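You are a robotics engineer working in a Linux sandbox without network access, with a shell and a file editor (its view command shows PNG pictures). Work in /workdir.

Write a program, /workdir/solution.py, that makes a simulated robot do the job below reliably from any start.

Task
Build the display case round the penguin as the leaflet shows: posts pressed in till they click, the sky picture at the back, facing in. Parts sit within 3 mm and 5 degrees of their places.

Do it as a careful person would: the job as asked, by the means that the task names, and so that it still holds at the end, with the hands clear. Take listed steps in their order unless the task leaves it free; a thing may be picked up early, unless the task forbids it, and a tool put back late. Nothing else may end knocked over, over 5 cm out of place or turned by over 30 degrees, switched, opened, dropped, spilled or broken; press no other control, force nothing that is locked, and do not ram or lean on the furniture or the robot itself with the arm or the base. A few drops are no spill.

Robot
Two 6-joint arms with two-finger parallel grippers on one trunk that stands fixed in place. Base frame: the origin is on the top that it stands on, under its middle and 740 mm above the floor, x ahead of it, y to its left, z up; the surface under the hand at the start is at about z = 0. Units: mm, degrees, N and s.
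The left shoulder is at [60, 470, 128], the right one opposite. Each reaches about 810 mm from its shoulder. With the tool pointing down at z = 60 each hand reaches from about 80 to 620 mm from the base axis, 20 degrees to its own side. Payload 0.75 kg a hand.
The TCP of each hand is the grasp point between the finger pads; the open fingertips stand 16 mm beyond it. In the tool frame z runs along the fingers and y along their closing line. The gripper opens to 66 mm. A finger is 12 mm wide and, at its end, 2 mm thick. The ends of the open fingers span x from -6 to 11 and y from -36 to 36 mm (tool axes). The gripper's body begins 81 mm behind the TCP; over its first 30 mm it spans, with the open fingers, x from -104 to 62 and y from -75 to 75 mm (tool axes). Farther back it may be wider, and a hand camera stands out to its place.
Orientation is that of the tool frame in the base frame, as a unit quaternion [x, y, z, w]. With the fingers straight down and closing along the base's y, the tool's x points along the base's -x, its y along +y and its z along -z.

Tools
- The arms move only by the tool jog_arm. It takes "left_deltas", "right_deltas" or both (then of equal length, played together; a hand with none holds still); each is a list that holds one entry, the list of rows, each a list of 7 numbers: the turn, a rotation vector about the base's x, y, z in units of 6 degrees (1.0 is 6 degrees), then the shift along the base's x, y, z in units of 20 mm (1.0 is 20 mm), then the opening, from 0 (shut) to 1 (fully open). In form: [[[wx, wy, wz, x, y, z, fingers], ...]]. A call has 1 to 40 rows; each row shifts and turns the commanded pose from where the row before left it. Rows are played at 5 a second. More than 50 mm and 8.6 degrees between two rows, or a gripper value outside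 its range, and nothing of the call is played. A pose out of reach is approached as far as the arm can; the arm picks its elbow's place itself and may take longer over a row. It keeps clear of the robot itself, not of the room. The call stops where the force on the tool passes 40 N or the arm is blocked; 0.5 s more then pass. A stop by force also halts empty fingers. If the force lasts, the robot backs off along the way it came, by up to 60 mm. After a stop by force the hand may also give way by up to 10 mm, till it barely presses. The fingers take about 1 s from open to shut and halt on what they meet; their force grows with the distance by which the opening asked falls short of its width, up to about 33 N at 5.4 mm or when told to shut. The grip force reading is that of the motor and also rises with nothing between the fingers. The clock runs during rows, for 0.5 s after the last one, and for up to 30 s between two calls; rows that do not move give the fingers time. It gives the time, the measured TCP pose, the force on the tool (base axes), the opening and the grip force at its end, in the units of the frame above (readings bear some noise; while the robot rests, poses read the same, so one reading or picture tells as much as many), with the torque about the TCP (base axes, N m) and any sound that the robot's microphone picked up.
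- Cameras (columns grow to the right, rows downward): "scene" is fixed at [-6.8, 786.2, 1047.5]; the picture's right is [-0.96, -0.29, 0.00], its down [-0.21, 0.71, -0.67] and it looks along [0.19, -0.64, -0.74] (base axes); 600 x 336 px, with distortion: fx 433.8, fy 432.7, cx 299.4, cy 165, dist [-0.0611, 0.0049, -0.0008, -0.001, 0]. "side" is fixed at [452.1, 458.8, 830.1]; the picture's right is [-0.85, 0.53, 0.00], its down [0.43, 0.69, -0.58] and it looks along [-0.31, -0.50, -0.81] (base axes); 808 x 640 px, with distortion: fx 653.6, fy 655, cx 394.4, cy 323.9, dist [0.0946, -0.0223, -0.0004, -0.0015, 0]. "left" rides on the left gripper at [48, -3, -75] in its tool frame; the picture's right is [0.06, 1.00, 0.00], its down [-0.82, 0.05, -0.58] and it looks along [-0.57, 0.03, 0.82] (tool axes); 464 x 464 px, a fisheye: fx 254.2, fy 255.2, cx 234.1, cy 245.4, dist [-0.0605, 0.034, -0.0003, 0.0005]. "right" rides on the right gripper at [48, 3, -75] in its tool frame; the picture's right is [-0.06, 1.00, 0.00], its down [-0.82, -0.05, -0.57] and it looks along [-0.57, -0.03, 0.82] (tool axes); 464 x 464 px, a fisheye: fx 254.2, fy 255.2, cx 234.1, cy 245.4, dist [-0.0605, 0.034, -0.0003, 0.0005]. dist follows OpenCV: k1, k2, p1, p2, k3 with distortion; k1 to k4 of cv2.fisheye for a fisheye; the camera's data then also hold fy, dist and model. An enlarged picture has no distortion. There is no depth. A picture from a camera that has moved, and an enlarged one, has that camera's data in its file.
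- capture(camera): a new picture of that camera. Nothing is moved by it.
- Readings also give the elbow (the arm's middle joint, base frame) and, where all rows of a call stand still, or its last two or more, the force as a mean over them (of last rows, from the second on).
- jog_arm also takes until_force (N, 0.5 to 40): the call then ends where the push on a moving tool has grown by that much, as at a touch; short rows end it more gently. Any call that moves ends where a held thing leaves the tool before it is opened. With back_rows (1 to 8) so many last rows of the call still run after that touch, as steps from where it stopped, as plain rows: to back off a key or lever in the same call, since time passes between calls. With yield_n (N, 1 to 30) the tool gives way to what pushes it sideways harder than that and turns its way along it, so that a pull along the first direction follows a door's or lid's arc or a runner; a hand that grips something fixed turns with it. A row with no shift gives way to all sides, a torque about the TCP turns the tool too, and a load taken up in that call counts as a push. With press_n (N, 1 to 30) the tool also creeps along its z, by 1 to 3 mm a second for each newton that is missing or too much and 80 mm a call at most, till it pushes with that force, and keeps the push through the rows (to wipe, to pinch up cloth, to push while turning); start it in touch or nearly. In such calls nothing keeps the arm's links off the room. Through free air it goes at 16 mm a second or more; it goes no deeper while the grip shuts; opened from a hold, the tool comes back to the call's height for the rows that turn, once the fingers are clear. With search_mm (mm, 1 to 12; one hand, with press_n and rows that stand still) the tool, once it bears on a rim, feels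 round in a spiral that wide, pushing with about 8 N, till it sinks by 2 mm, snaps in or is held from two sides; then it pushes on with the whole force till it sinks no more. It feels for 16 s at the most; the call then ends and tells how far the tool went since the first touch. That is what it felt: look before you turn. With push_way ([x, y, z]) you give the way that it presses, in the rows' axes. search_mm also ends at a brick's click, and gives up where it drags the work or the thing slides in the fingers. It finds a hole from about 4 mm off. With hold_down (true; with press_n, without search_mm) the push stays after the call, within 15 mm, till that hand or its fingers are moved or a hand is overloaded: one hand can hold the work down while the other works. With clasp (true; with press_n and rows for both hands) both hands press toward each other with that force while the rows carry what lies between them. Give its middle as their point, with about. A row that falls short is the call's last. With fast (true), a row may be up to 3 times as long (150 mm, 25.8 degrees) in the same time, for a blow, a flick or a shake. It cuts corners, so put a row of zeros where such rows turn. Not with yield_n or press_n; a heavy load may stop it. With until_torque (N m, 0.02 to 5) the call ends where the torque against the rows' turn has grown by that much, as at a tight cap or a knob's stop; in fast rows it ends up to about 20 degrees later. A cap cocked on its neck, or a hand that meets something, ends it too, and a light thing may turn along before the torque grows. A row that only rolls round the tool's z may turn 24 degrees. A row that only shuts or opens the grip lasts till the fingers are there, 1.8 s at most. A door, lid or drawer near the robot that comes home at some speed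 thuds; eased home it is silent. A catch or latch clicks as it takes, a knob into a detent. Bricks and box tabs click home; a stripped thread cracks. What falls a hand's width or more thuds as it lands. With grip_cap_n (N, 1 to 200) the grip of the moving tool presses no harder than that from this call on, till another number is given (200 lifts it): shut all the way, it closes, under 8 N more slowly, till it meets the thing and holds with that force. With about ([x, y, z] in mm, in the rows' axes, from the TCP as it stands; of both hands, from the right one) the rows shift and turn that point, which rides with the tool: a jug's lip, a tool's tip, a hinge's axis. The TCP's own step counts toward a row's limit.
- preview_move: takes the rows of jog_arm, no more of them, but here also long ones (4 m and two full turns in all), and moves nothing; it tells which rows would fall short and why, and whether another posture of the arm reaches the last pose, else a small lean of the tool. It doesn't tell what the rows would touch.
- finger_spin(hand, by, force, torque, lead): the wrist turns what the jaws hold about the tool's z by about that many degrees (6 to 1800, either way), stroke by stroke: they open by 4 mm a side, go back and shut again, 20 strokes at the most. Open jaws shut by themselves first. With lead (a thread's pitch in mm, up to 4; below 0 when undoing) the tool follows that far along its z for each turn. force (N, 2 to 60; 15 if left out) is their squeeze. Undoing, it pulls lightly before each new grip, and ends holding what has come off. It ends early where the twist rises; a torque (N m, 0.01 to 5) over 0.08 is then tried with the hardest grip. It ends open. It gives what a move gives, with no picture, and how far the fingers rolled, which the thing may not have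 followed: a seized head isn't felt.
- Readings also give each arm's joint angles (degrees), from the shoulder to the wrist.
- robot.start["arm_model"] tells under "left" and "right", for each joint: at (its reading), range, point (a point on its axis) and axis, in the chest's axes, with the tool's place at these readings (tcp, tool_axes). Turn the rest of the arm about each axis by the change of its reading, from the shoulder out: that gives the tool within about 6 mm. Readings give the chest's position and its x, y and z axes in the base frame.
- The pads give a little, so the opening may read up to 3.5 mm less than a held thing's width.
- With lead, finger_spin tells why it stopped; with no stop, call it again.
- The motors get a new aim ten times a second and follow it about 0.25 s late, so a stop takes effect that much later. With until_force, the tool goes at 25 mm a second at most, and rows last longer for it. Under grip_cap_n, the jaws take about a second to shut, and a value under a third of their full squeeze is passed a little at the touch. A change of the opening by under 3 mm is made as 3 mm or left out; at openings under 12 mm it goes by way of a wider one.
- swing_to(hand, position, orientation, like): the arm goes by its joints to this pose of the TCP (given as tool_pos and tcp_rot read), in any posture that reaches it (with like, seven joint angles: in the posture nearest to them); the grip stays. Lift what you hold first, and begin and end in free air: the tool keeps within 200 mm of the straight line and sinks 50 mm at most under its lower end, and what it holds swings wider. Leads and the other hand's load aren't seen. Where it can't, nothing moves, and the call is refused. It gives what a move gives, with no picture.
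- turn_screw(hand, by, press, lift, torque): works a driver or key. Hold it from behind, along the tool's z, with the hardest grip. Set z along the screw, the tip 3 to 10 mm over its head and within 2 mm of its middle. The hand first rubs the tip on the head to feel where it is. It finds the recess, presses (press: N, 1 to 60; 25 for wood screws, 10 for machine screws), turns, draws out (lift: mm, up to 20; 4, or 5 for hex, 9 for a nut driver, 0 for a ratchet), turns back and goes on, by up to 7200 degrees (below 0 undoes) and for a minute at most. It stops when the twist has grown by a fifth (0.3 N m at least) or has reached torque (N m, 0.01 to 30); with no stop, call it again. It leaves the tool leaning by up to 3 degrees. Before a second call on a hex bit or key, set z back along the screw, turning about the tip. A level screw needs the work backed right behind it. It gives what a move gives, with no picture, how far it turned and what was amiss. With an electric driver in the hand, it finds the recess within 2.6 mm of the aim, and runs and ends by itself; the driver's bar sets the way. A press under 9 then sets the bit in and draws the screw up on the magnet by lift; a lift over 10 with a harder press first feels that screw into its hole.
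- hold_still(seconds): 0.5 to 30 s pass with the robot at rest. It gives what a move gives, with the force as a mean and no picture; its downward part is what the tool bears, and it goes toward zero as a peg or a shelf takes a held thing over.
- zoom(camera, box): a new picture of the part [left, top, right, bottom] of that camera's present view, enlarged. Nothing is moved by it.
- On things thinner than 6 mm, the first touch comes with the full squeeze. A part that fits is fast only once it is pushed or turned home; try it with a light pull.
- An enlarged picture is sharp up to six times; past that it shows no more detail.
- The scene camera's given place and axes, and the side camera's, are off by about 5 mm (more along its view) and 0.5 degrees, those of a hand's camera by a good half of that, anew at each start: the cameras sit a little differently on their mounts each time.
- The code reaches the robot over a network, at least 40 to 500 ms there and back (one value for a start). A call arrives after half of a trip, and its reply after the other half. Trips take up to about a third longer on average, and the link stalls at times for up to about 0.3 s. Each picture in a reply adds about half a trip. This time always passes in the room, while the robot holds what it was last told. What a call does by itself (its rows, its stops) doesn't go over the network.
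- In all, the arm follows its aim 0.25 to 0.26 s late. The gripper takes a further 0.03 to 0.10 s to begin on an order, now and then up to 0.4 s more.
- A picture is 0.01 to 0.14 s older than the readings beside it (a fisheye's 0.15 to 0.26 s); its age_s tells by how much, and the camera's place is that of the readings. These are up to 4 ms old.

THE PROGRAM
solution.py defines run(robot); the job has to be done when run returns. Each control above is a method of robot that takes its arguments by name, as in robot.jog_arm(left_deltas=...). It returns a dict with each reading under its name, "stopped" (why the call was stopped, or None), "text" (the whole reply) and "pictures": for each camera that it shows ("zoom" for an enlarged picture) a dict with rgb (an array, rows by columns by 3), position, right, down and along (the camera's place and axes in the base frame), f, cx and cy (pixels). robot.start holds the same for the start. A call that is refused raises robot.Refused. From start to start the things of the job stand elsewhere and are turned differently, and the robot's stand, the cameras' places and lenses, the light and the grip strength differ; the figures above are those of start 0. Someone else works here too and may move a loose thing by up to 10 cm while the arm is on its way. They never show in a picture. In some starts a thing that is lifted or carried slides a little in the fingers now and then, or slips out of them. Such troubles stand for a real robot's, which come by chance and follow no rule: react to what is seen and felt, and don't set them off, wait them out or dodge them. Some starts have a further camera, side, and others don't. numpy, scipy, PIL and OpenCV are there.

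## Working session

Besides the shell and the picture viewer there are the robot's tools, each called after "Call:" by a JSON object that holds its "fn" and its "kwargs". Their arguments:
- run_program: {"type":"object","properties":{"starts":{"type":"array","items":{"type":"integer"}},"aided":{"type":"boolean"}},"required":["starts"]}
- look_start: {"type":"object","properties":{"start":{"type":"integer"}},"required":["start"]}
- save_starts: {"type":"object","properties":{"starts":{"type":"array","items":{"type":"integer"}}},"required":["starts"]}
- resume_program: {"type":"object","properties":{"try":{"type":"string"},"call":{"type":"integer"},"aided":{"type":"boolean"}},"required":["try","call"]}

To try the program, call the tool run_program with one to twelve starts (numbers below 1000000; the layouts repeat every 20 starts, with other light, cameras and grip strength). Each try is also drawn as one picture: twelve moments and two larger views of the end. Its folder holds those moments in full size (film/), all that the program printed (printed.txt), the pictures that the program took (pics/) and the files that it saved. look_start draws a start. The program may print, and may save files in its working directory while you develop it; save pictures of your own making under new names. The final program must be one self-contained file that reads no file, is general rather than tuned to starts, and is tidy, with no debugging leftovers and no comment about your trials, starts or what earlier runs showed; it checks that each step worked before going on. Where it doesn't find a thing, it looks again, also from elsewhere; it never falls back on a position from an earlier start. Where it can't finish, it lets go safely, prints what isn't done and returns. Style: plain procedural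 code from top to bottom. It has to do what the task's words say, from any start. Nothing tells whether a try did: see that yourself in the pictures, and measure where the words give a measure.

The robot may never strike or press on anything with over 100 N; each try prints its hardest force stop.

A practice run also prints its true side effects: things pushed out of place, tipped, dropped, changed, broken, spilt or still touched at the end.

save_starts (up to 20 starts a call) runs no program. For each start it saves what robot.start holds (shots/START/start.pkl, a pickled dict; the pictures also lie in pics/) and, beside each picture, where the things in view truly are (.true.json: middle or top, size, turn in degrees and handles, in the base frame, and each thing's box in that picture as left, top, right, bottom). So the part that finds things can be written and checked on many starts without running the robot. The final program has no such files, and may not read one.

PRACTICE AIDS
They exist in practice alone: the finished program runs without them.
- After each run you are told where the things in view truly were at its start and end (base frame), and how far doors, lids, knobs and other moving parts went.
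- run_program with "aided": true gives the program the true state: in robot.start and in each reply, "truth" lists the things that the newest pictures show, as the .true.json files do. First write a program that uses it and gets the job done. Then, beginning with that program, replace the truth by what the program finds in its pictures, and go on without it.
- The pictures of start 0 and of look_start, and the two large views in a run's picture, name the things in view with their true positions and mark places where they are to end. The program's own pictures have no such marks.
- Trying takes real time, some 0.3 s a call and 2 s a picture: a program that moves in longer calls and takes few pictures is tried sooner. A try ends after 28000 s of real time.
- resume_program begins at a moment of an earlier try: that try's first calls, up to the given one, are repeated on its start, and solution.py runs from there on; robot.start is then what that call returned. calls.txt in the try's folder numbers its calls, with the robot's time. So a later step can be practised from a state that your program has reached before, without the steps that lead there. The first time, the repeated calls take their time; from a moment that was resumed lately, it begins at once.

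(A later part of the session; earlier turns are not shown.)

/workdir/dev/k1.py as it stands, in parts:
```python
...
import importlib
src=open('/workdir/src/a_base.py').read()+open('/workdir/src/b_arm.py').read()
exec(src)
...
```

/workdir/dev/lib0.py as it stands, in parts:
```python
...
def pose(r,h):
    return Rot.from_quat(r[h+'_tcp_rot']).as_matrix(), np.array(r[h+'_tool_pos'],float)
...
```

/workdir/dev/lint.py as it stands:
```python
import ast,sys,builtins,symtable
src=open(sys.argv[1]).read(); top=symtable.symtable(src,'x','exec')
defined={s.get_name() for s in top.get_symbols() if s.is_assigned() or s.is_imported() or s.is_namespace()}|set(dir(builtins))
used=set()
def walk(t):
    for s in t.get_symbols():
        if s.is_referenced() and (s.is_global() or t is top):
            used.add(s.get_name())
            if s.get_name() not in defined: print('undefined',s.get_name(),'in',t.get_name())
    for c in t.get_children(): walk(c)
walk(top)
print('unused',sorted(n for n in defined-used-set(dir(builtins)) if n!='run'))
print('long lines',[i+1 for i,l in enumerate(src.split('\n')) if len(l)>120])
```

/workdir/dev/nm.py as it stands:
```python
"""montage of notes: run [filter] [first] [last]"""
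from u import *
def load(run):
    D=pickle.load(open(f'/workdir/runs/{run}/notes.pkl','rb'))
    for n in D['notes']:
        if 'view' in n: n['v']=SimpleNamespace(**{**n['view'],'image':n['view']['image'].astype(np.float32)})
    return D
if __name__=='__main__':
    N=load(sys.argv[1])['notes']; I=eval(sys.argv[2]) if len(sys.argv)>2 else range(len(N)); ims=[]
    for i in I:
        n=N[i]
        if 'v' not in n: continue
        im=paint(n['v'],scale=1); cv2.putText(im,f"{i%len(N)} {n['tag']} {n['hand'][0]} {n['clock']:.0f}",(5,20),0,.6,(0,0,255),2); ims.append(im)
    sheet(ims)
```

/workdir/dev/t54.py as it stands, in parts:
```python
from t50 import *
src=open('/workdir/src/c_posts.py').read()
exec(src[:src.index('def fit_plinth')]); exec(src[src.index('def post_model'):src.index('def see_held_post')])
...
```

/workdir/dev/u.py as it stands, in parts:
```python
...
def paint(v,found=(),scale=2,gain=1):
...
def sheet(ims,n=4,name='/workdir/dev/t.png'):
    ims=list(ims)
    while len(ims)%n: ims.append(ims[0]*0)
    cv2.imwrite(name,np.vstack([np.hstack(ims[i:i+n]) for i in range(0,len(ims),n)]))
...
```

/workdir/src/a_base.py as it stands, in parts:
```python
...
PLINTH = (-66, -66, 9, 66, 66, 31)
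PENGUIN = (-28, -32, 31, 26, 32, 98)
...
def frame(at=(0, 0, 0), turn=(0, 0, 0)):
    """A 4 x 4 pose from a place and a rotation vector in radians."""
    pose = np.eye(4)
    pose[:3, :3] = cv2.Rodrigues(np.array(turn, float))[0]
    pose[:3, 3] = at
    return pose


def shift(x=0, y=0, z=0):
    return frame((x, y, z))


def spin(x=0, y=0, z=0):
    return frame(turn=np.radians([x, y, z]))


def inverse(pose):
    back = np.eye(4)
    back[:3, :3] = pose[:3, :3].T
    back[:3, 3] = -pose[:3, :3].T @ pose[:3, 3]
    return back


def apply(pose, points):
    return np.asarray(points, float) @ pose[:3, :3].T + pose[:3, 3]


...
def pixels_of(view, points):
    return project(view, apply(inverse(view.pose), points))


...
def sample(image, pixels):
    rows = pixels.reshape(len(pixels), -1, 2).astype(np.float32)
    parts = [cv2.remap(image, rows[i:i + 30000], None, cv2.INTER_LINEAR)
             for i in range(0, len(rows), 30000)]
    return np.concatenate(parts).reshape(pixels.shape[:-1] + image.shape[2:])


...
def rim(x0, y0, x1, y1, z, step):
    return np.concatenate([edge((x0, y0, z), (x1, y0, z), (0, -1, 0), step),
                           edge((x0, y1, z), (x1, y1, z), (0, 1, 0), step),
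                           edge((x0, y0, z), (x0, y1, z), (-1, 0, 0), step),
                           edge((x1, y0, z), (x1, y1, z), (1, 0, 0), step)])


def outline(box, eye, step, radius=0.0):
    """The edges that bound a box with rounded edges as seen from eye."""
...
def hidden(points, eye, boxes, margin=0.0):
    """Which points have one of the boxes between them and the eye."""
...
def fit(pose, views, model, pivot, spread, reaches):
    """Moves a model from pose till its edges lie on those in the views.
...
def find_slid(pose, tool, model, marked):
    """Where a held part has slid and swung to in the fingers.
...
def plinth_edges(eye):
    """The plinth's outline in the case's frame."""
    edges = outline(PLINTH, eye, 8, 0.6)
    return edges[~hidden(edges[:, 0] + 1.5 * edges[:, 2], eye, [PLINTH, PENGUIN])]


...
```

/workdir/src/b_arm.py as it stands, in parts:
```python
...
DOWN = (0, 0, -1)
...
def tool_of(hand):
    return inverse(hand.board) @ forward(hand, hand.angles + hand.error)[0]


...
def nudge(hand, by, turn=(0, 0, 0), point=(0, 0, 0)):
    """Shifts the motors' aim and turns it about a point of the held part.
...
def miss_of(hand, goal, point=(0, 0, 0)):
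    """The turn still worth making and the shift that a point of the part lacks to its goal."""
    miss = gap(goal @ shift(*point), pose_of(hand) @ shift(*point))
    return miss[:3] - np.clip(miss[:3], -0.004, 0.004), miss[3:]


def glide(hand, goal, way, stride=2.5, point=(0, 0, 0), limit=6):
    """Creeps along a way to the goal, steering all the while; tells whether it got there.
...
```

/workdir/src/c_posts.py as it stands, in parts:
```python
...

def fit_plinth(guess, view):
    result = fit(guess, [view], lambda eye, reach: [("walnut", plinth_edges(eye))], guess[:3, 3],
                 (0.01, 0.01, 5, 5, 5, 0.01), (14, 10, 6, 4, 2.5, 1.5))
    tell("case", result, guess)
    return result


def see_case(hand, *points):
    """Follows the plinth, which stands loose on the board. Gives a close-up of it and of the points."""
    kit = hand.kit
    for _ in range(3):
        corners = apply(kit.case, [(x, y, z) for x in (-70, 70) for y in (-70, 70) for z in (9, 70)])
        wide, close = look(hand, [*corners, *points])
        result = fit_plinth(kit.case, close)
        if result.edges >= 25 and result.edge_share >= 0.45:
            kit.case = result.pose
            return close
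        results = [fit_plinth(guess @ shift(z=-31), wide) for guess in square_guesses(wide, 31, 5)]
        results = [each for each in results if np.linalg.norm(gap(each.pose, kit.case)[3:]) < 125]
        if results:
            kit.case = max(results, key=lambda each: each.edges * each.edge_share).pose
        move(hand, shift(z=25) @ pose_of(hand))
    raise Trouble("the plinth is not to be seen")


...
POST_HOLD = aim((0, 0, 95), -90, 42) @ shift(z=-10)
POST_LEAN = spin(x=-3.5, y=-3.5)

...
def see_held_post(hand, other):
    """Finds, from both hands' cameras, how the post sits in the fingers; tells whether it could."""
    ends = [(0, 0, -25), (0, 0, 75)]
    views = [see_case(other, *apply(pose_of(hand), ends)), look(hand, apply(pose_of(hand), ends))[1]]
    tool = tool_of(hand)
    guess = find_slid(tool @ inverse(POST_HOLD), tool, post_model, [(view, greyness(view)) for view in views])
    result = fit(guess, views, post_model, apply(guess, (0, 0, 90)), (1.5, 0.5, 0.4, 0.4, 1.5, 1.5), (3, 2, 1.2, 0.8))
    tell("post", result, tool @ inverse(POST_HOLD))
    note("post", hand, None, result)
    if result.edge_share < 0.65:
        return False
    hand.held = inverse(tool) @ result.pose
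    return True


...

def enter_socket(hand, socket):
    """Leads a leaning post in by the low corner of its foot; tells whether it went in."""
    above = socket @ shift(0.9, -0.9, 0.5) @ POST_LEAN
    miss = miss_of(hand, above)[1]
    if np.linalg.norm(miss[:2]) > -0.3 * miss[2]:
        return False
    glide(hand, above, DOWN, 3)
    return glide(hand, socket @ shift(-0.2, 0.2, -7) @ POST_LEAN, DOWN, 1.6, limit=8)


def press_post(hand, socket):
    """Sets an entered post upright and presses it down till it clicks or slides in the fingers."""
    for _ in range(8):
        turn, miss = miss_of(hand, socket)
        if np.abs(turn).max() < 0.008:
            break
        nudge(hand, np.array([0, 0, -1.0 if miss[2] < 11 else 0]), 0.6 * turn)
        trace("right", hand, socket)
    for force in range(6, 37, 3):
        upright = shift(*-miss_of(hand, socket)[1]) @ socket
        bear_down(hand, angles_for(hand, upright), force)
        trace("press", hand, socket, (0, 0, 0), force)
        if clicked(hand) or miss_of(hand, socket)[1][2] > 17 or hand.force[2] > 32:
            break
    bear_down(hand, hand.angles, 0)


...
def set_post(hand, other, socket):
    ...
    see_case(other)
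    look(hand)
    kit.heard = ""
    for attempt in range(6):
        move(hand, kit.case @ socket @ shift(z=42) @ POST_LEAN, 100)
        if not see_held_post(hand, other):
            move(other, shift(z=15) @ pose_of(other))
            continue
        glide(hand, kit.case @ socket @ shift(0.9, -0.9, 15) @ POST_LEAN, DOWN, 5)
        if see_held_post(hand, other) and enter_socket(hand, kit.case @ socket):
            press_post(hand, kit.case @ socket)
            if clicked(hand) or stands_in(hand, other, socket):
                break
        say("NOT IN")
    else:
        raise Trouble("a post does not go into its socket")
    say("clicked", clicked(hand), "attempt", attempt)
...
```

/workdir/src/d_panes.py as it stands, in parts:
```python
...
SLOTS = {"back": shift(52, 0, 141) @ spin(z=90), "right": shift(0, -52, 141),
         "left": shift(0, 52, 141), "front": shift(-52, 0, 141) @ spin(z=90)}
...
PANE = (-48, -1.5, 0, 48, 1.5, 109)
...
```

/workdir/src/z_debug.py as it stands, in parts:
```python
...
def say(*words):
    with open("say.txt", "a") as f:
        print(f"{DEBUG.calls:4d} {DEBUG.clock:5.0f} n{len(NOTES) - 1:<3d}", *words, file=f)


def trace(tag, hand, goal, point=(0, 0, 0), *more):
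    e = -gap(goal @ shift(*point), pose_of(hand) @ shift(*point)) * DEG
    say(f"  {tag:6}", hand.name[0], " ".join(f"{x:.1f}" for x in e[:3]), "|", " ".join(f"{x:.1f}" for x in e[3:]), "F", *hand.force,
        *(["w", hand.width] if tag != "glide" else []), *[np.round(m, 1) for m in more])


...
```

```bash
cd /workdir/dev; cat > t58.py <<'E'
from t50 import *
def pe(eye):
    edges = outline(PLINTH, eye, 8, 0.6)
    beyond = (eye - edges[:, 0]) * np.sign(edges[:, 0]) * (np.abs(edges[:, 1]) < 0.1)
    grazing = (edges[:, 0, 2] < 11) & (beyond[:, :2].sum(1) < 0.35 * eye[2]) & (np.abs(edges[:,1,2])<0.1)
    edges=edges[~grazing]
    return edges[~hidden(edges[:, 0] + 1.5 * edges[:, 2], eye, [PLINTH, PENGUIN])]
rows=[]
for run in sys.argv[1:]:
    N=load(run)['notes']
    L=[l.split() for l in open(f'/workdir/runs/{run}/say.txt')]
    for k,w in enumerate(L):
        if w[3]!='clicked' or w[4]!='True': continue
        j=max(q for q in range(k) if L[q][3]=='glide'); p=np.mean([[float(L[q][9])-.2,float(L[q][10])+.2] for q in (j,j-1)],0)
        i=int(L[j][2][1:]); n=N[i]; assert n['tag']=='post'
        _,c,ow,oc=[N[q]['v'] for q in range(i-4,i)]
        case=n['case']; post=inverse(case)@n['result']['pose']
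        s=np.r_[np.sign(post[:2,3])*52,31]; out=[]
        def sock(eye,h=8.5):
            e=rim(s[0]-h,s[1]-h,s[0]+h,s[1]+h,31,3)
            return e[~hidden(apply(inverse(post),e[:,0]),apply(inverse(post),eye),[(-8,-8,0,8,8,124)],1)]
        for views,m in (([c],0),([c,oc],0),([c,oc],1),([c,oc],2),([oc],2)):
            r=fit(case,views,lambda e,_:[('walnut',pe(e))]*(m<2)+[('dark',sock(e))]*(m>0),apply(case,s),(.01,.01,5 if m<2 else .01,5,5,.01),(4,2.5,1.5,1))
            out.append((apply(r.pose,s)-apply(case,s))[:2])
        print(run[-3:],i,s[:2],p,'|',*out); rows.append([p]+[p-o for o in out])
rows=np.array(rows); print(rows.mean(0),rows.std(0))
E
python3 t58.py 026_start100 026_start101 026_start107 026_start108 026_start109 026_start112
```

```text
100 17 [ 52. -52.] [0.65 0.5 ] | [0.1  0.05] [-0.14  0.02] [-0.18  0.05] [-0.19  0.12] [-0.04  0.23]
100 62 [-52. -52.] [1.05 0.55] | [-0.04  0.  ] [-0.01  0.01] [-0.02  0.01] [-0.04 -0.02] [0.16 0.11]
100 107 [-52.  52.] [1.25 0.3 ] | [0.02 0.06] [-0.02 -0.1 ] [0.15 0.21] [0.19 0.23] [0.21 0.25]
101 27 [ 52. -52.] [ 0.55 -0.2 ] | [-0.01  0.  ] [0.03 0.01] [0.07 0.  ] [ 0.21 -0.03] [0.46 0.06]
101 42 [-52. -52.] [0.5 0.1] | [0.   0.01] [0.05 0.02] [0.1 0. ] [ 0.28 -0.03] [0.39 0.16]
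101 77 [-52.  52.] [0.3  0.05] | [0.02 0.1 ] [-0.12  0.08] [-0.04  0.21] [0.07 0.22] [0.11 0.23]
107 17 [ 52. -52.] [0.15 1.  ] | [0.01 0.  ] [-0.    0.04] [0.05 0.06] [0.18 0.02] [0.32 0.15]
107 32 [-52. -52.] [0.45 0.3 ] | [0.   0.01] [0.04 0.02] [0.09 0.02] [0.22 0.01] [0.37 0.15]
107 47 [-52.  52.] [0.4  0.35] | [0.03 0.18] [0.04 0.14] [0.2  0.28] [0.37 0.27] [0.42 0.31]
108 17 [ 52. -52.] [0.1 0.4] | [0.   0.01] [-0.01  0.01] [ 0.03 -0.08] [ 0.24 -0.35] [0.38 1.78]
108 32 [-52. -52.] [ 0.1  -0.25] | [0.   0.01] [ 0.08 -0.03] [ 0.15 -0.08] [ 0.25 -0.11] [0.4 0. ]
108 47 [-52.  52.] [-0.2  0. ] | [-0.16 -0.31] [-0.08 -0.14] [0.08 0.4 ] [0.15 0.44] [0.17 0.48]
109 27 [ 52. -52.] [ 0.85 -0.1 ] | [-0. -0.] [0.   0.02] [0.04 0.02] [ 0.16 -0.02] [0.33 0.09]
109 52 [-52. -52.] [ 0.35 -0.3 ] | [0. 0.] [0.05 0.02] [0.04 0.01] [-0.01 -0.03] [0.37 0.11]
109 67 [-52.  52.] [0.1 0.1] | [-0.07 -0.08] [-0.06 -0.09] [0.1  0.26] [0.17 0.28] [0.19 0.3 ]
112 17 [ 52. -52.] [0.25 0.9 ] | [0.02 0.02] [0.01 0.03] [0.06 0.03] [0.18 0.02] [0.3  0.09]
112 32 [-52. -52.] [-0.3  0.3] | [0. 0.] [ 0.05 -0.01] [ 0.11 -0.05] [ 0.24 -0.1 ] [0.39 0.04]
112 47 [-52.  52.] [0.3 0.1] | [-0.    0.05] [0.06 0.15] [0.24 0.3 ] [0.36 0.3 ] [0.39 0.32]
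[[ 0.38  0.23]
 [ 0.39  0.22]
 [ 0.38  0.22]
 [ 0.31  0.14]
 [ 0.21  0.16]
 [ 0.08 -0.04]] [[0.38 0.35]
 [0.37 0.35]
 [0.39 0.35]
 [0.41 0.39]
 [0.44 0.41]
 [0.43 0.49]]
```

```bash
cd /workdir/src; mkdir -p old2; cp *.py old2/; python3 - <<'E'
import re
def sub(f,a,b):
    s=open(f).read(); assert s.count(a)==1,(f,a,s.count(a)); open(f,'w').write(s.replace(a,b))
sub('a_base.py','''    """The plinth's outline in the case's frame."""
    edges = outline(PLINTH, eye, 8, 0.6)
    return edges[~hidden(edges[:, 0] + 1.5 * edges[:, 2], eye, [PLINTH, PENGUIN])]''',
'''    """The plinth's outline in the case's frame, but for the foot of a side that is barely in sight."""
    edges = outline(PLINTH, eye, 8, 0.6)
    beyond = ((eye - edges[:, 0]) * np.sign(edges[:, 0]) * (np.abs(edges[:, 1]) < 0.1))[:, :2].sum(1)
    edges = edges[(edges[:, 0, 2] > 11) | (beyond > 0.35 * eye[2])]
    return edges[~hidden(edges[:, 0] + 1.5 * edges[:, 2], eye, [PLINTH, PENGUIN])]''')
sub('c_posts.py','''def fit_plinth(guess, view):
    result = fit(guess, [view], lambda eye, reach: [("walnut", plinth_edges(eye))], guess[:3, 3],
                 (0.01, 0.01, 5, 5, 5, 0.01), (14, 10, 6, 4, 2.5, 1.5))''','''def fit_plinth(guess, *views):
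    result = fit(guess, views, lambda eye, reach: [("walnut", plinth_edges(eye))], guess[:3, 3],
                 (0.01, 0.01, 5, 5, 5, 0.01), (14, 10, 6, 4, 2.5, 1.5)[2 * (len(views) - 1):])''')
sub('c_posts.py','result.edges >= 25 and result.edge_share >= 0.45','result.edges >= 15 and result.edge_share >= 0.45')
sub('c_posts.py','''    tool = tool_of(hand)
    guess = find_slid(''','''    hand.kit.case = fit_plinth(hand.kit.case, *views).pose
    tool = tool_of(hand)
    guess = find_slid(''')
sub('c_posts.py','POST_LEAN = spin(x=-3.5, y=-3.5)','POST_LEAN = spin(x=-4.5, y=-4.5)')
s=open('c_posts.py').read()
a=s.index('def enter_socket'); b=s.index('def press_post')
s=s[:a]+'''def enter_socket(hand, socket):
    """Dips the low corner of a leaning post into the socket and slides it, barely pressing, into
    the socket's corner, where the foot drops in; tells whether it did."""
    above = socket @ shift(1.3, -0.9, 0) @ POST_LEAN
    if np.linalg.norm(miss_of(hand, above)[1][:2]) > 5:
        return False
    glide(hand, above, DOWN, 3, limit=5)
    for _ in range(12):
        turn, miss = miss_of(hand, socket @ shift(-0.3, 0.7, 0) @ POST_LEAN)
        if miss[2] > 3:
            return glide(hand, socket @ shift(0.3, 0.2, -7) @ POST_LEAN, DOWN, 1.6, limit=9)
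        nudge(hand, (*0.6 * miss[:2], np.clip(0.3 * (hand.force[2] - 5.5), -1, 0.6)), 0.3 * turn)
        trace("slide", hand, socket @ POST_LEAN)
    return False


'''+s[b:]
s=s.replace("shift(0.9, -0.9, 15)","shift(1.3, -0.9, 15)")
open('c_posts.py','w').write(s)
E
cat > mk <<'E'
#!/bin/bash
cd /workdir/src; cat a_base.py b_arm.py c_posts.py d_panes.py e_lid.py z_debug.py ${1:-x9.py} > ../solution.py; python3 ../dev/lint.py ../solution.py
E
chmod +x mk; ./mk
```

```text
unused ['lean_of', 'restore']
long lines [232, 257, 980, 1253]
```

Call:
{"fn": "run_program", "kwargs": {"starts": [100,101,107,108,109,112]}}

```text
start 100: the program ran to its end; ended at 924 s after 673 calls; force stops 0; side effects: none; picture: runs/027_start100/film.png
truly, at the start (base frame, mm): sky pane middle [370.0, -215.0, 68.0], turned -90.0 degrees; clear pane middle [310.0, -215.0, 68.0], turned -90.0 degrees; clear pane middle [250.0, -215.0, 68.0], turned -90.0 degrees; clear pane middle [190.0, -215.0, 68.0], turned -90.0 degrees; case lid middle [154.0, 174.0, 22.0], turned 0.0 degrees; grooved corner post middle [355.0, 290.0, 75.0], turned -90.0 degrees; grooved corner post middle [355.0, 235.0, 75.0], turned -90.0 degrees; grooved corner post middle [355.0, 180.0, 75.0], turned -90.0 degrees; grooved corner post middle [355.0, 125.0, 75.0], turned -90.0 degrees; penguin plinth middle [275.0, 0.0, 54.0], turned -90.0 degrees; blue work board middle [295.0, 0.0, 16.0], turned -90.0 degrees; display case leaflet middle [577.0, 21.0, 133.0], turned -92.0 degrees
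truly, at the end (base frame, mm): sky pane middle [325.0, 1.0, 86.0], turned -90.0 degrees; clear pane middle [274.0, -51.0, 86.0], turned -180.0 degrees; clear pane middle [222.0, 1.0, 86.0], turned -90.0 degrees; clear pane middle [273.0, 53.0, 86.0], turned 0.0 degrees; case lid middle [274.0, 1.0, 154.0], turned 0.0 degrees; grooved corner post middle [325.0, -50.0, 83.0], turned -89.0 degrees; grooved corner post middle [221.0, -51.0, 83.0], turned -89.0 degrees; grooved corner post middle [221.0, 53.0, 83.0], turned -90.0 degrees; grooved corner post middle [325.0, 54.0, 83.0], turned -90.0 degrees; penguin plinth middle [273.0, 1.0, 54.0], turned -90.0 degrees; blue work board middle [295.0, 0.0, 16.0], turned -90.0 degrees; display case leaflet middle [577.0, 21.0, 133.0], turned -92.0 degrees

start 101: the program ran to its end; ended at 721 s after 684 calls; force stops 0; side effects: none; picture: runs/027_start101/film.png
truly, at the start (base frame, mm): sky pane middle [420.0, -165.0, 68.0], turned -90.0 degrees; clear pane middle [360.0, -165.0, 68.0], turned -90.0 degrees; clear pane middle [300.0, -165.0, 68.0], turned -90.0 degrees; clear pane middle [240.0, -165.0, 68.0], turned -90.0 degrees; case lid middle [256.0, 329.0, 22.0], turned -93.0 degrees; grooved corner post middle [405.0, 340.0, 75.0], turned -90.0 degrees; grooved corner post middle [405.0, 285.0, 75.0], turned -90.0 degrees; grooved corner post middle [405.0, 230.0, 75.0], turned -90.0 degrees; grooved corner post middle [405.0, 175.0, 75.0], turned -90.0 degrees; penguin plinth middle [325.0, 50.0, 54.0], turned -90.0 degrees; blue work board middle [345.0, 50.0, 16.0], turned -90.0 degrees; display case leaflet middle [634.0, -27.0, 133.0], turned -90.0 degrees
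truly, at the end (base frame, mm): sky pane middle [377.0, 53.0, 86.0], turned -89.0 degrees; clear pane middle [326.0, 0.0, 86.0], turned -180.0 degrees; clear pane middle [273.0, 52.0, 86.0], turned -90.0 degrees; clear pane middle [325.0, 103.0, 86.0], turned 0.0 degrees; case lid middle [325.0, 51.0, 154.0], turned -90.0 degrees; grooved corner post middle [377.0, 0.0, 83.0], turned -89.0 degrees; grooved corner post middle [273.0, -1.0, 83.0], turned -89.0 degrees; grooved corner post middle [272.0, 103.0, 83.0], turned -89.0 degrees; grooved corner post middle [376.0, 104.0, 83.0], turned -90.0 degrees; penguin plinth middle [325.0, 52.0, 54.0], turned -89.0 degrees; blue work board middle [345.0, 50.0, 16.0], turned -90.0 degrees; display case leaflet middle [634.0, -27.0, 133.0], turned -90.0 degrees
truly, parts that move: pink mailer right inner wall turns from 90 (shut) to 0 (open) degrees: 0 at the start, 0 to 0 on the way, 0 at the end; pink mailer right wall top turns from 90 (shut) to 0 (open) degrees: 0 at the start, 0 to 0 on the way, 0 at the end

start 107: the program ran to its end; ended at 731 s after 688 calls; force stops 0; side effects: none; picture: runs/027_start107/film.png
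truly, at the start (base frame, mm): sky pane middle [420.0, -265.0, 68.0], turned -90.0 degrees; clear pane middle [360.0, -265.0, 68.0], turned -90.0 degrees; clear pane middle [300.0, -265.0, 68.0], turned -90.0 degrees; clear pane middle [240.0, -265.0, 68.0], turned -90.0 degrees; case lid middle [263.0, 218.0, 22.0], turned 65.0 degrees; grooved corner post middle [405.0, 240.0, 75.0], turned -90.0 degrees; grooved corner post middle [405.0, 185.0, 75.0], turned -90.0 degrees; grooved corner post middle [405.0, 130.0, 75.0], turned -90.0 degrees; grooved corner post middle [405.0, 75.0, 75.0], turned -90.0 degrees; penguin plinth middle [325.0, -50.0, 54.0], turned -90.0 degrees; blue work board middle [345.0, -50.0, 16.0], turned -90.0 degrees; display case leaflet middle [628.0, 3.0, 133.0], turned -91.0 degrees
truly, at the end (base frame, mm): sky pane middle [374.0, -47.0, 86.0], turned -91.0 degrees; clear pane middle [321.0, -99.0, 86.0], turned 179.0 degrees; clear pane middle [270.0, -45.0, 86.0], turned -91.0 degrees; clear pane middle [323.0, 6.0, 86.0], turned 179.0 degrees; case lid middle [322.0, -47.0, 154.0], turned 89.0 degrees; grooved corner post middle [373.0, -99.0, 83.0], turned -90.0 degrees; grooved corner post middle [269.0, -97.0, 83.0], turned -91.0 degrees; grooved corner post middle [271.0, 7.0, 83.0], turned -91.0 degrees; grooved corner post middle [375.0, 5.0, 83.0], turned -91.0 degrees; penguin plinth middle [322.0, -46.0, 54.0], turned -91.0 degrees; blue work board middle [345.0, -50.0, 16.0], turned -90.0 degrees; display case leaflet middle [628.0, 3.0, 133.0], turned -91.0 degrees

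start 108: the program ran to its end; ended at 804 s after 766 calls; force stops 0; side effects: none; picture: runs/027_start108/film.png
truly, at the start (base frame, mm): sky pane middle [370.0, -165.0, 68.0], turned -90.0 degrees; clear pane middle [310.0, -165.0, 68.0], turned -90.0 degrees; clear pane middle [250.0, -165.0, 68.0], turned -90.0 degrees; clear pane middle [190.0, -165.0, 68.0], turned -90.0 degrees; case lid middle [228.0, 353.0, 22.0], turned 89.0 degrees; grooved corner post middle [355.0, 340.0, 75.0], turned -90.0 degrees; grooved corner post middle [355.0, 285.0, 75.0], turned -90.0 degrees; grooved corner post middle [355.0, 230.0, 75.0], turned -90.0 degrees; grooved corner post middle [355.0, 175.0, 75.0], turned -90.0 degrees; penguin plinth middle [275.0, 50.0, 54.0], turned -90.0 degrees; blue work board middle [295.0, 50.0, 16.0], turned -90.0 degrees; display case leaflet middle [576.0, 70.0, 133.0], turned -89.0 degrees; clay doughnut middle [240.0, 630.0, 9.0], turned 90.0 degrees
truly, at the end (base frame, mm): sky pane middle [325.0, 55.0, 86.0], turned -91.0 degrees; clear pane middle [273.0, 3.0, 86.0], turned 179.0 degrees; clear pane middle [220.0, 55.0, 86.0], turned -91.0 degrees; clear pane middle [274.0, 107.0, 86.0], turned -1.0 degrees; case lid middle [273.0, 54.0, 154.0], turned 89.0 degrees; grooved corner post middle [324.0, 2.0, 83.0], turned -90.0 degrees; grooved corner post middle [220.0, 4.0, 83.0], turned -90.0 degrees; grooved corner post middle [221.0, 108.0, 83.0], turned -90.0 degrees; grooved corner post middle [325.0, 106.0, 83.0], turned -90.0 degrees; penguin plinth middle [273.0, 55.0, 54.0], turned -91.0 degrees; blue work board middle [295.0, 50.0, 16.0], turned -90.0 degrees; display case leaflet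 middle [576.0, 70.0, 133.0], turned -89.0 degrees
truly, parts that move: pink mailer right inner wall turns from 90 (shut) to 0 (open) degrees: 0 at the start, 0 to 0 on the way, 0 at the end; pink mailer right wall top turns from 90 (shut) to 0 (open) degrees: 0 at the start, 0 to 0 on the way, 0 at the end; pink mailer right back ear turns from 90 (shut) to 0 (open) degrees: 0 at the start, 0 to 0 on the way, 0 at the end

start 109: the program ran to its end; ended at 757 s after 667 calls; force stops 0; side effects: none; picture: runs/027_start109/film.png
truly, at the start (base frame, mm): sky pane middle [370.0, -215.0, 68.0], turned -90.0 degrees; clear pane middle [310.0, -215.0, 68.0], turned -90.0 degrees; clear pane middle [250.0, -215.0, 68.0], turned -90.0 degrees; clear pane middle [190.0, -215.0, 68.0], turned -90.0 degrees; case lid middle [137.0, 234.0, 21.0], turned 140.0 degrees; grooved corner post middle [355.0, 290.0, 75.0], turned -90.0 degrees; grooved corner post middle [355.0, 235.0, 75.0], turned -90.0 degrees; grooved corner post middle [355.0, 180.0, 75.0], turned -90.0 degrees; grooved corner post middle [355.0, 125.0, 75.0], turned -90.0 degrees; penguin plinth middle [275.0, 0.0, 54.0], turned -90.0 degrees; blue work board middle [295.0, 0.0, 16.0], turned -90.0 degrees; display case leaflet middle [571.0, 7.0, 133.0], turned -89.0 degrees
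truly, at the end (base frame, mm): sky pane middle [325.0, 1.0, 86.0], turned -91.0 degrees; clear pane middle [273.0, -50.0, 86.0], turned 179.0 degrees; clear pane middle [221.0, 3.0, 86.0], turned -91.0 degrees; clear pane middle [274.0, 55.0, 86.0], turned -1.0 degrees; case lid middle [273.0, 2.0, 154.0], turned 179.0 degrees; grooved corner post middle [325.0, -50.0, 83.0], turned -91.0 degrees; grooved corner post middle [221.0, -49.0, 83.0], turned -90.0 degrees; grooved corner post middle [222.0, 55.0, 83.0], turned -91.0 degrees; grooved corner post middle [326.0, 54.0, 83.0], turned -91.0 degrees; penguin plinth middle [273.0, 2.0, 54.0], turned -91.0 degrees; blue work board middle [295.0, 0.0, 16.0], turned -90.0 degrees; display case leaflet middle [571.0, 7.0, 133.0], turned -89.0 degrees
truly, parts that move: pink mailer right inner wall turns from 90 (shut) to 0 (open) degrees: 0 at the start, 0 to 0 on the way, 0 at the end

start 112: the program ran to its end; ended at 808 s after 688 calls; force stops 0; side effects: none; picture: runs/027_start112/film.png
truly, at the start (base frame, mm): sky pane middle [370.0, -265.0, 68.0], turned -90.0 degrees; clear pane middle [310.0, -265.0, 68.0], turned -90.0 degrees; clear pane middle [250.0, -265.0, 68.0], turned -90.0 degrees; clear pane middle [190.0, -265.0, 68.0], turned -90.0 degrees; case lid middle [229.0, 256.0, 22.0], turned -1.0 degrees; grooved corner post middle [355.0, 240.0, 75.0], turned -90.0 degrees; grooved corner post middle [355.0, 185.0, 75.0], turned -90.0 degrees; grooved corner post middle [355.0, 130.0, 75.0], turned -90.0 degrees; grooved corner post middle [355.0, 75.0, 75.0], turned -90.0 degrees; penguin plinth middle [275.0, -50.0, 54.0], turned -90.0 degrees; blue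 work board middle [295.0, -50.0, 16.0], turned -90.0 degrees; display case leaflet middle [582.0, -56.0, 133.0], turned -89.0 degrees
truly, at the end (base frame, mm): sky pane middle [327.0, -48.0, 86.0], turned -90.0 degrees; clear pane middle [275.0, -100.0, 86.0], turned 180.0 degrees; clear pane middle [223.0, -47.0, 86.0], turned -90.0 degrees; clear pane middle [275.0, 5.0, 86.0], turned 180.0 degrees; case lid middle [275.0, -48.0, 154.0], turned 0.0 degrees; grooved corner post middle [326.0, -100.0, 83.0], turned -90.0 degrees; grooved corner post middle [222.0, -99.0, 83.0], turned -90.0 degrees; grooved corner post middle [223.0, 5.0, 83.0], turned -90.0 degrees; grooved corner post middle [327.0, 4.0, 83.0], turned -90.0 degrees; penguin plinth middle [275.0, -48.0, 54.0], turned -90.0 degrees; blue work board middle [295.0, -50.0, 16.0], turned -90.0 degrees; display case leaflet middle [582.0, -56.0, 133.0], turned -89.0 degrees
truly, parts that move: pink mailer right inner wall turns from 90 (shut) to 0 (open) degrees: 0 at the start, 0 to 0 on the way, 0 at the end; pink mailer right wall top turns from 90 (shut) to 0 (open) degrees: 0 at the start, 0 to 0 on the way, 0 at the end; pink mailer right lid wing turns from 90 (shut) to 0 (open) degrees: 0 at the start, 0 to 0 on the way, 0 at the end
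```

View /workdir/runs/027_start108/film.png

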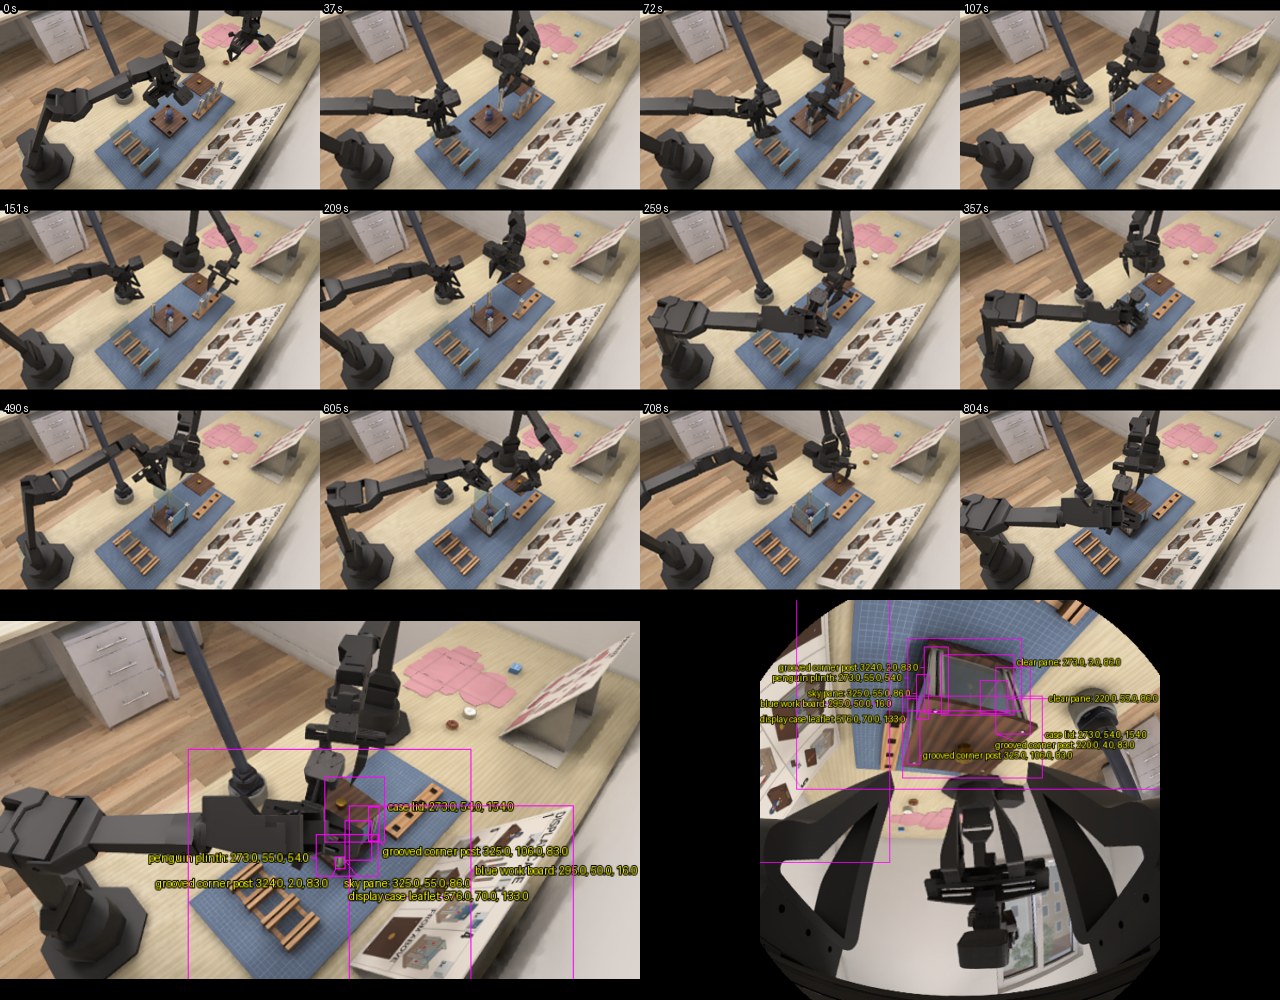

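```bash
cd /workdir; for r in runs/027*; do echo $r; grep -E "POST|PANE|LID|clicked|peck|NOT|corners|seated|home|FINAL|TROUBLE|!!" $r/say.txt | cut -c17- | sed 's/  */ /g; s/doubt \[[^]]*\]//; s/!! left//; s/!! right//' | awk '/^POST/{printf "P "; next} /^PANE|^LID/{printf "\n%s %s %s: ",$1,$2,$3; next} /^clicked/{printf "%s%s ", substr($2,1,1), $4; next} /snap/{next} /^ seated/{printf "seat %s %s %s F%s ", $7,$8,$9,$13; next} /^corners/{next} {printf "%s ", $0}'; echo; done
```

```text
runs/027_start100
P T0 P T0 P T0 P T0 
PANE back right: seat 1.4 0.4 1.3 F2.6 home [-0.04 0. 0. -0. -0.07 0.17]  e 14 0.78 
PANE left left: seat 0.8 0.8 3.7 F2.1 home [-0. -0. 0. 0. -0. -0.13]  e 10 0.56 
PANE right right: seat 1.4 0.0 1.5 F4.9 home [ 0. -0.2 -0. 0.38 0. 0.36]  e 16 0.89 
PANE front right: seat 1.1 -0.3 2.9 F4.4 home [ 0.15 -0. 0. 0. 0.28 0.01]  e 18 1.00 
LID  : seat 0.4 -0.8 -1.8 F6.4 FINAL [-0.05 -0.05 -0.09 0.6 -0.69 -0.08] 
runs/027_start101
P T0 P T0 P T0 P T0 
PANE back right: seat -0.2 1.4 2.7 F1.6 home [-0.17 -0. 0. 0. -0.32 -0.02]  e 18 1.00 
PANE left left: seat 0.9 -0.1 0.9 F7.8 home [ 0. -0.02 0. 0.04 -0. -2.08]  e 18 1.00 
PANE right right: seat 0.3 1.0 0.4 F2.8 home [ 0.01 -0.43 -0. 0.82 0.01 0.26]  e 13 0.72 
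PANE front right: seat -0.9 0.5 3.3 F5.6 home [-0.12 -0. -0. 0. -0.23 -0.03]  e 18 1.00 
LID  : seat 0.8 -0.3 -1.1 F7.3 FINAL [ 0.02 -0.01 -0.05 0.61 -0.42 -0.26] 
runs/027_start107
P T0 P T0 P T0 P T0 
PANE back right: seat 0.7 1.8 4.5 F5.2 home [-0.17 0. 0. -0.01 -0.33 -2.21]  e 18 1.00 
PANE left right: seat 0.7 0.9 -0.4 F2.7 home [-0. -0.14 -0. 0.27 -0.01 -2.08]  e 18 1.00 
PANE right right: seat 1.0 0.4 0.0 F3.7 home [-0. -0.05 -0. 0.09 -0. -1.7 ]  e 18 1.00 
PANE front right: seat -0.8 0.5 1.5 F2.1 home [-0.34 0.01 -0. -0.01 -0.65 -2.66]  e 18 1.00 
LID  : seat 0.9 -0.6 -0.7 F9.3 FINAL [ 0.07 -0.22 -0.19 0.49 -0.57 -0.51] 
runs/027_start108
P T0 P T0 P T0 P T0 
PANE back right: seat -0.8 1.2 1.8 F6.2 home [-0.03 0. 0. -0. -0.06 0.28]  e 14 0.78 
PANE left left: seat 0.0 -0.9 1.2 F1.1 home [-0. -0.11 0. 0.22 -0. -2.01]  e 17 0.94 
PANE right right: seat -0.1 1.0 1.3 F4.9 home [ 0. 0.02 0. -0.04 0. 0.37]  e 11 0.61 
PANE front right: seat -4.6 1.8 1.2 F4.2 home [-0.62 -0. -0. 0. -1.19 -0.4 ]  e 18 1.00 
LID  : seat 0.4 0.2 -1.3 F8.3 FINAL [-0.13 0.02 0.02 0.67 -0.69 -0.23] 
runs/027_start109
P T0 P T0 P T0 P T0 
PANE back right: seat 1.7 -0.1 -0.3 F4.1 home [-0.14 0. 0. -0. -0.27 -0.35]  e 14 0.78 
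PANE left left: seat 1.5 -0.2 0.6 F0.2 home [-0. -0.07 0. 0.14 -0. -1.41]  e 16 0.89 
PANE right right: seat 1.0 -0.5 4.5 F4.9 home [-0. -0.18 -0. 0.34 -0. -2.08]  e 18 1.00 
PANE front right: seat 1.7 0.1 1.5 F3.4 home [-0.04 0. -0. -0. -0.07 -2.1 ]  e 18 1.00 
LID  : seat -0.0 -0.8 -1.2 F8.7 FINAL [-0.02 -0.02 -0.02 -0.05 -0.56 -0.21] 
runs/027_start112
P T0 P T0 P T0 P T0 
PANE back right: seat 0.1 1.4 3.6 F5.7 home [-0.03 0. 0. -0. -0.06 0.56]  e 13 0.72 
PANE left right: seat -0.0 -0.2 4.6 F0.9 home [-0. -0.38 -0. 0.72 -0. -2.23]  e 18 1.00 
PANE right right: seat 0.5 1.8 5.7 F4.1 home [-0. -0.02 -0. 0.04 -0. -1.76]  e 18 1.00 
PANE front right: seat 0.2 0.3 3.1 F1.9 home [-0.18 0. -0. -0. -0.34 -0.26]  e 18 1.00 
LID  : seat 0.7 -1.1 -0.2 F7.7 FINAL [-0.11 -0.03 0.01 0.42 -0.4 -0.18] 
```

```bash
cd /workdir/dev; cat > t59.py <<'E'
from t50 import *
import glob
def chk(view,home,kind):
    def model(eye, reach):
        edges = outline(PANE, eye, 4, 0.3)
        return [(kind, edges[(edges[:, 0, 2] > 108) & (np.abs(edges[:, 0, 0]) < 38)])]
    r=fit(home, [view], model, apply(home, (0, 0, 109)), (0.01, 0.3, 0.01, 0.01, 0.01, 1.5), (3, 2, 1.5))
    return r, f"{(r.pose[2,3]-home[2,3]):.1f}/{r.edge_share:.2f}"
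ims=[]
for run in sys.argv[1:]:
    N=load(run)['notes']; H=[i for i,n in enumerate(N) if n['tag']=='home']; out=[]
    for i,side in zip(H,('back','left','right','front')):
        kind='any' if side=='back' else 'tinted'
        home=N[i]['case']@SLOTS[side]@shift(z=-110)
        P=[j for j in range(i) if N[j]['tag']=='pane'][-3]
        r,s=chk(N[i-1]['v'],home,kind)
        out.append(f"{side} {s} neg {chk(N[P-1]['v'],home,kind)[1]} low {chk(N[i-1]['v'],home@shift(z=-5),kind)[1]}")
        if len(ims)<8: ims.append(paint(N[i-1]['v'],r.found,scale=1))
    print(run[-3:],' | '.join(out))
sheet(ims)
E
python3 t59.py 027_start100 027_start107 027_start101 027_start108 027_start109 027_start112
```

```text
100 back 0.2/0.78 neg -0.7/0.11 low 3.1/1.00 | left -0.1/0.56 neg -2.3/0.44 low 3.2/0.89 | right 0.4/0.89 neg -1.0/0.44 low -2.4/0.28 | front 0.0/1.00 neg 1.1/0.61 low 2.8/0.44
107 back -2.2/1.00 neg -0.0/0.39 low 2.8/1.00 | left -2.1/1.00 neg 2.6/0.22 low 2.9/1.00 | right -1.7/1.00 neg 0.2/0.44 low 3.3/1.00 | front -2.7/1.00 neg -2.2/0.33 low 2.3/1.00
101 back -0.0/1.00 neg 1.4/0.17 low 2.8/1.00 | left -2.1/1.00 neg 2.1/0.67 low 2.9/1.00 | right 0.3/0.72 neg 1.3/0.39 low 2.9/0.94 | front -0.0/1.00 neg -0.1/0.44 low 5.0/1.00
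108 back 0.3/0.78 neg 0.2/0.33 low 3.0/1.00 | left -2.0/0.94 neg -0.3/0.44 low 3.0/0.94 | right 0.4/0.61 neg 1.2/0.44 low 0.6/0.44 | front -0.4/1.00 neg -0.1/0.50 low 2.1/0.94
109 back -0.3/0.78 neg -0.7/0.11 low 2.4/1.00 | left -1.4/0.89 neg -0.6/0.56 low -0.5/0.61 | right -2.1/1.00 neg -1.1/0.17 low 2.9/1.00 | front -2.1/1.00 neg 0.2/0.33 low 2.9/1.00
112 back 0.6/0.72 neg 1.4/0.22 low 3.3/1.00 | left -2.2/1.00 neg 0.9/0.22 low 2.8/1.00 | right -1.8/1.00 neg 0.8/0.44 low 3.2/1.00 | front -0.3/1.00 neg 1.2/0.61 low 2.2/1.00
```

View /workdir/dev/t.png

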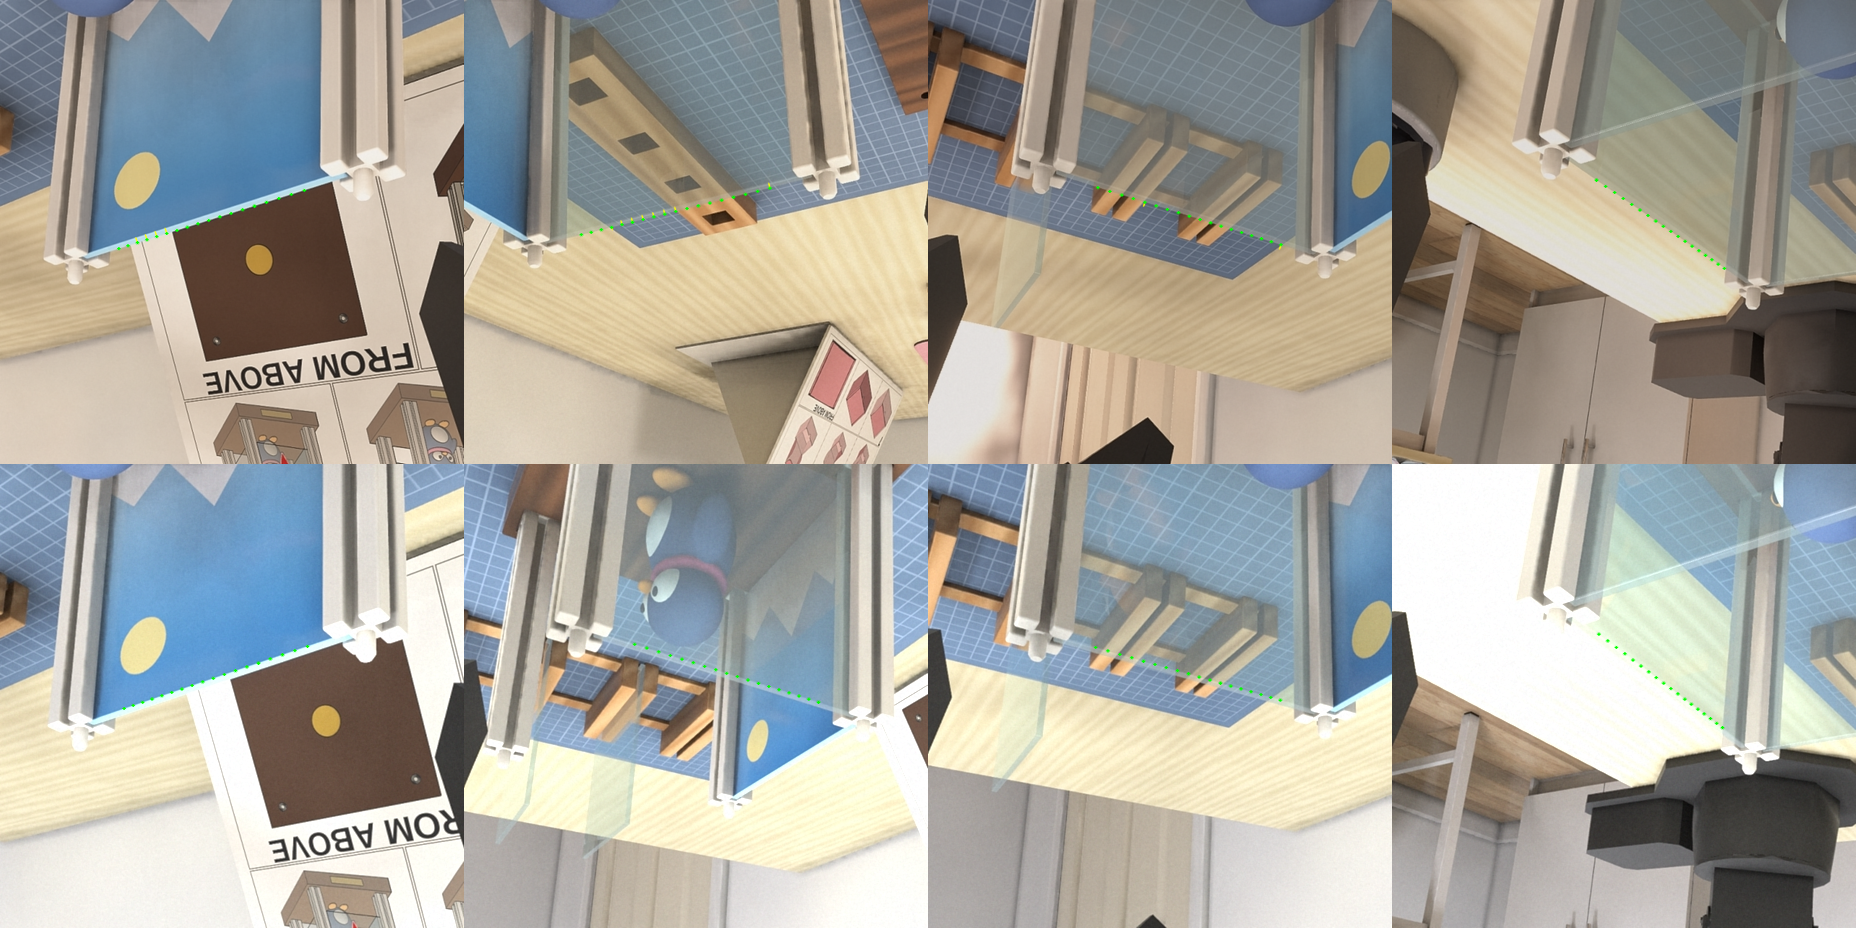

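```bash
cd /workdir/dev; cat > t60.py <<'E'
from t50 import *
def chk(view,slot):
    points = np.stack(np.meshgrid(np.linspace(-34, 34, 70), [0], np.linspace(-3, 3, 13), indexing="ij"), -1)[:, 0]
    c = np.log(sample(cv2.GaussianBlur(view.image,(0,0),1), pixels_of(view, apply(slot, points)))+10)
    d = c[:, 3:] - c[:, :-3]
    m=np.median(d, axis=0)
    return f"{np.linalg.norm(m, axis=1).max():.3f}"
for run in sys.argv[1:]:
    N=load(run)['notes']; H=[i for i,n in enumerate(N) if n['tag']=='home']; out=[]
    for i,side in zip(H,('back','left','right','front')):
        slot=N[i]['case']@SLOTS[side]
        P=[j for j in range(i) if N[j]['tag']=='pane'][-3]
        out.append(f"{side} {chk(N[i-1]['v'],slot)} neg {chk(N[P-1]['v'],slot)} low {chk(N[i-1]['v'],slot@shift(z=-6))}")
    print(run[-3:],' | '.join(out))
E
python3 t60.py 027_start100 027_start107 027_start101 027_start108 027_start109 027_start112
```

```text
100 back 1.844 neg 0.003 low 0.014 | left 0.226 neg 0.054 low 0.028 | right 0.290 neg 0.081 low 0.046 | front 0.229 neg 0.056 low 0.049
107 back 0.870 neg 0.024 low 0.052 | left 0.311 neg 0.032 low 0.017 | right 0.233 neg 0.081 low 0.034 | front 0.145 neg 0.031 low 0.044
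101 back 0.872 neg 0.003 low 0.070 | left 0.179 neg 0.067 low 0.057 | right 0.285 neg 0.082 low 0.043 | front 0.249 neg 0.037 low 0.021
108 back 1.728 neg 0.017 low 0.024 | left 0.190 neg 0.046 low 0.044 | right 0.306 neg 0.081 low 0.046 | front 0.159 neg 0.030 low 0.061
109 back 1.514 neg 0.003 low 0.273 | left 0.208 neg 0.060 low 0.035 | right 0.275 neg 0.078 low 0.049 | front 0.120 neg 0.023 low 0.039
112 back 1.603 neg 0.008 low 0.029 | left 0.528 neg 0.047 low 0.031 | right 0.214 neg 0.058 low 0.036 | front 0.188 neg 0.031 low 0.036
```

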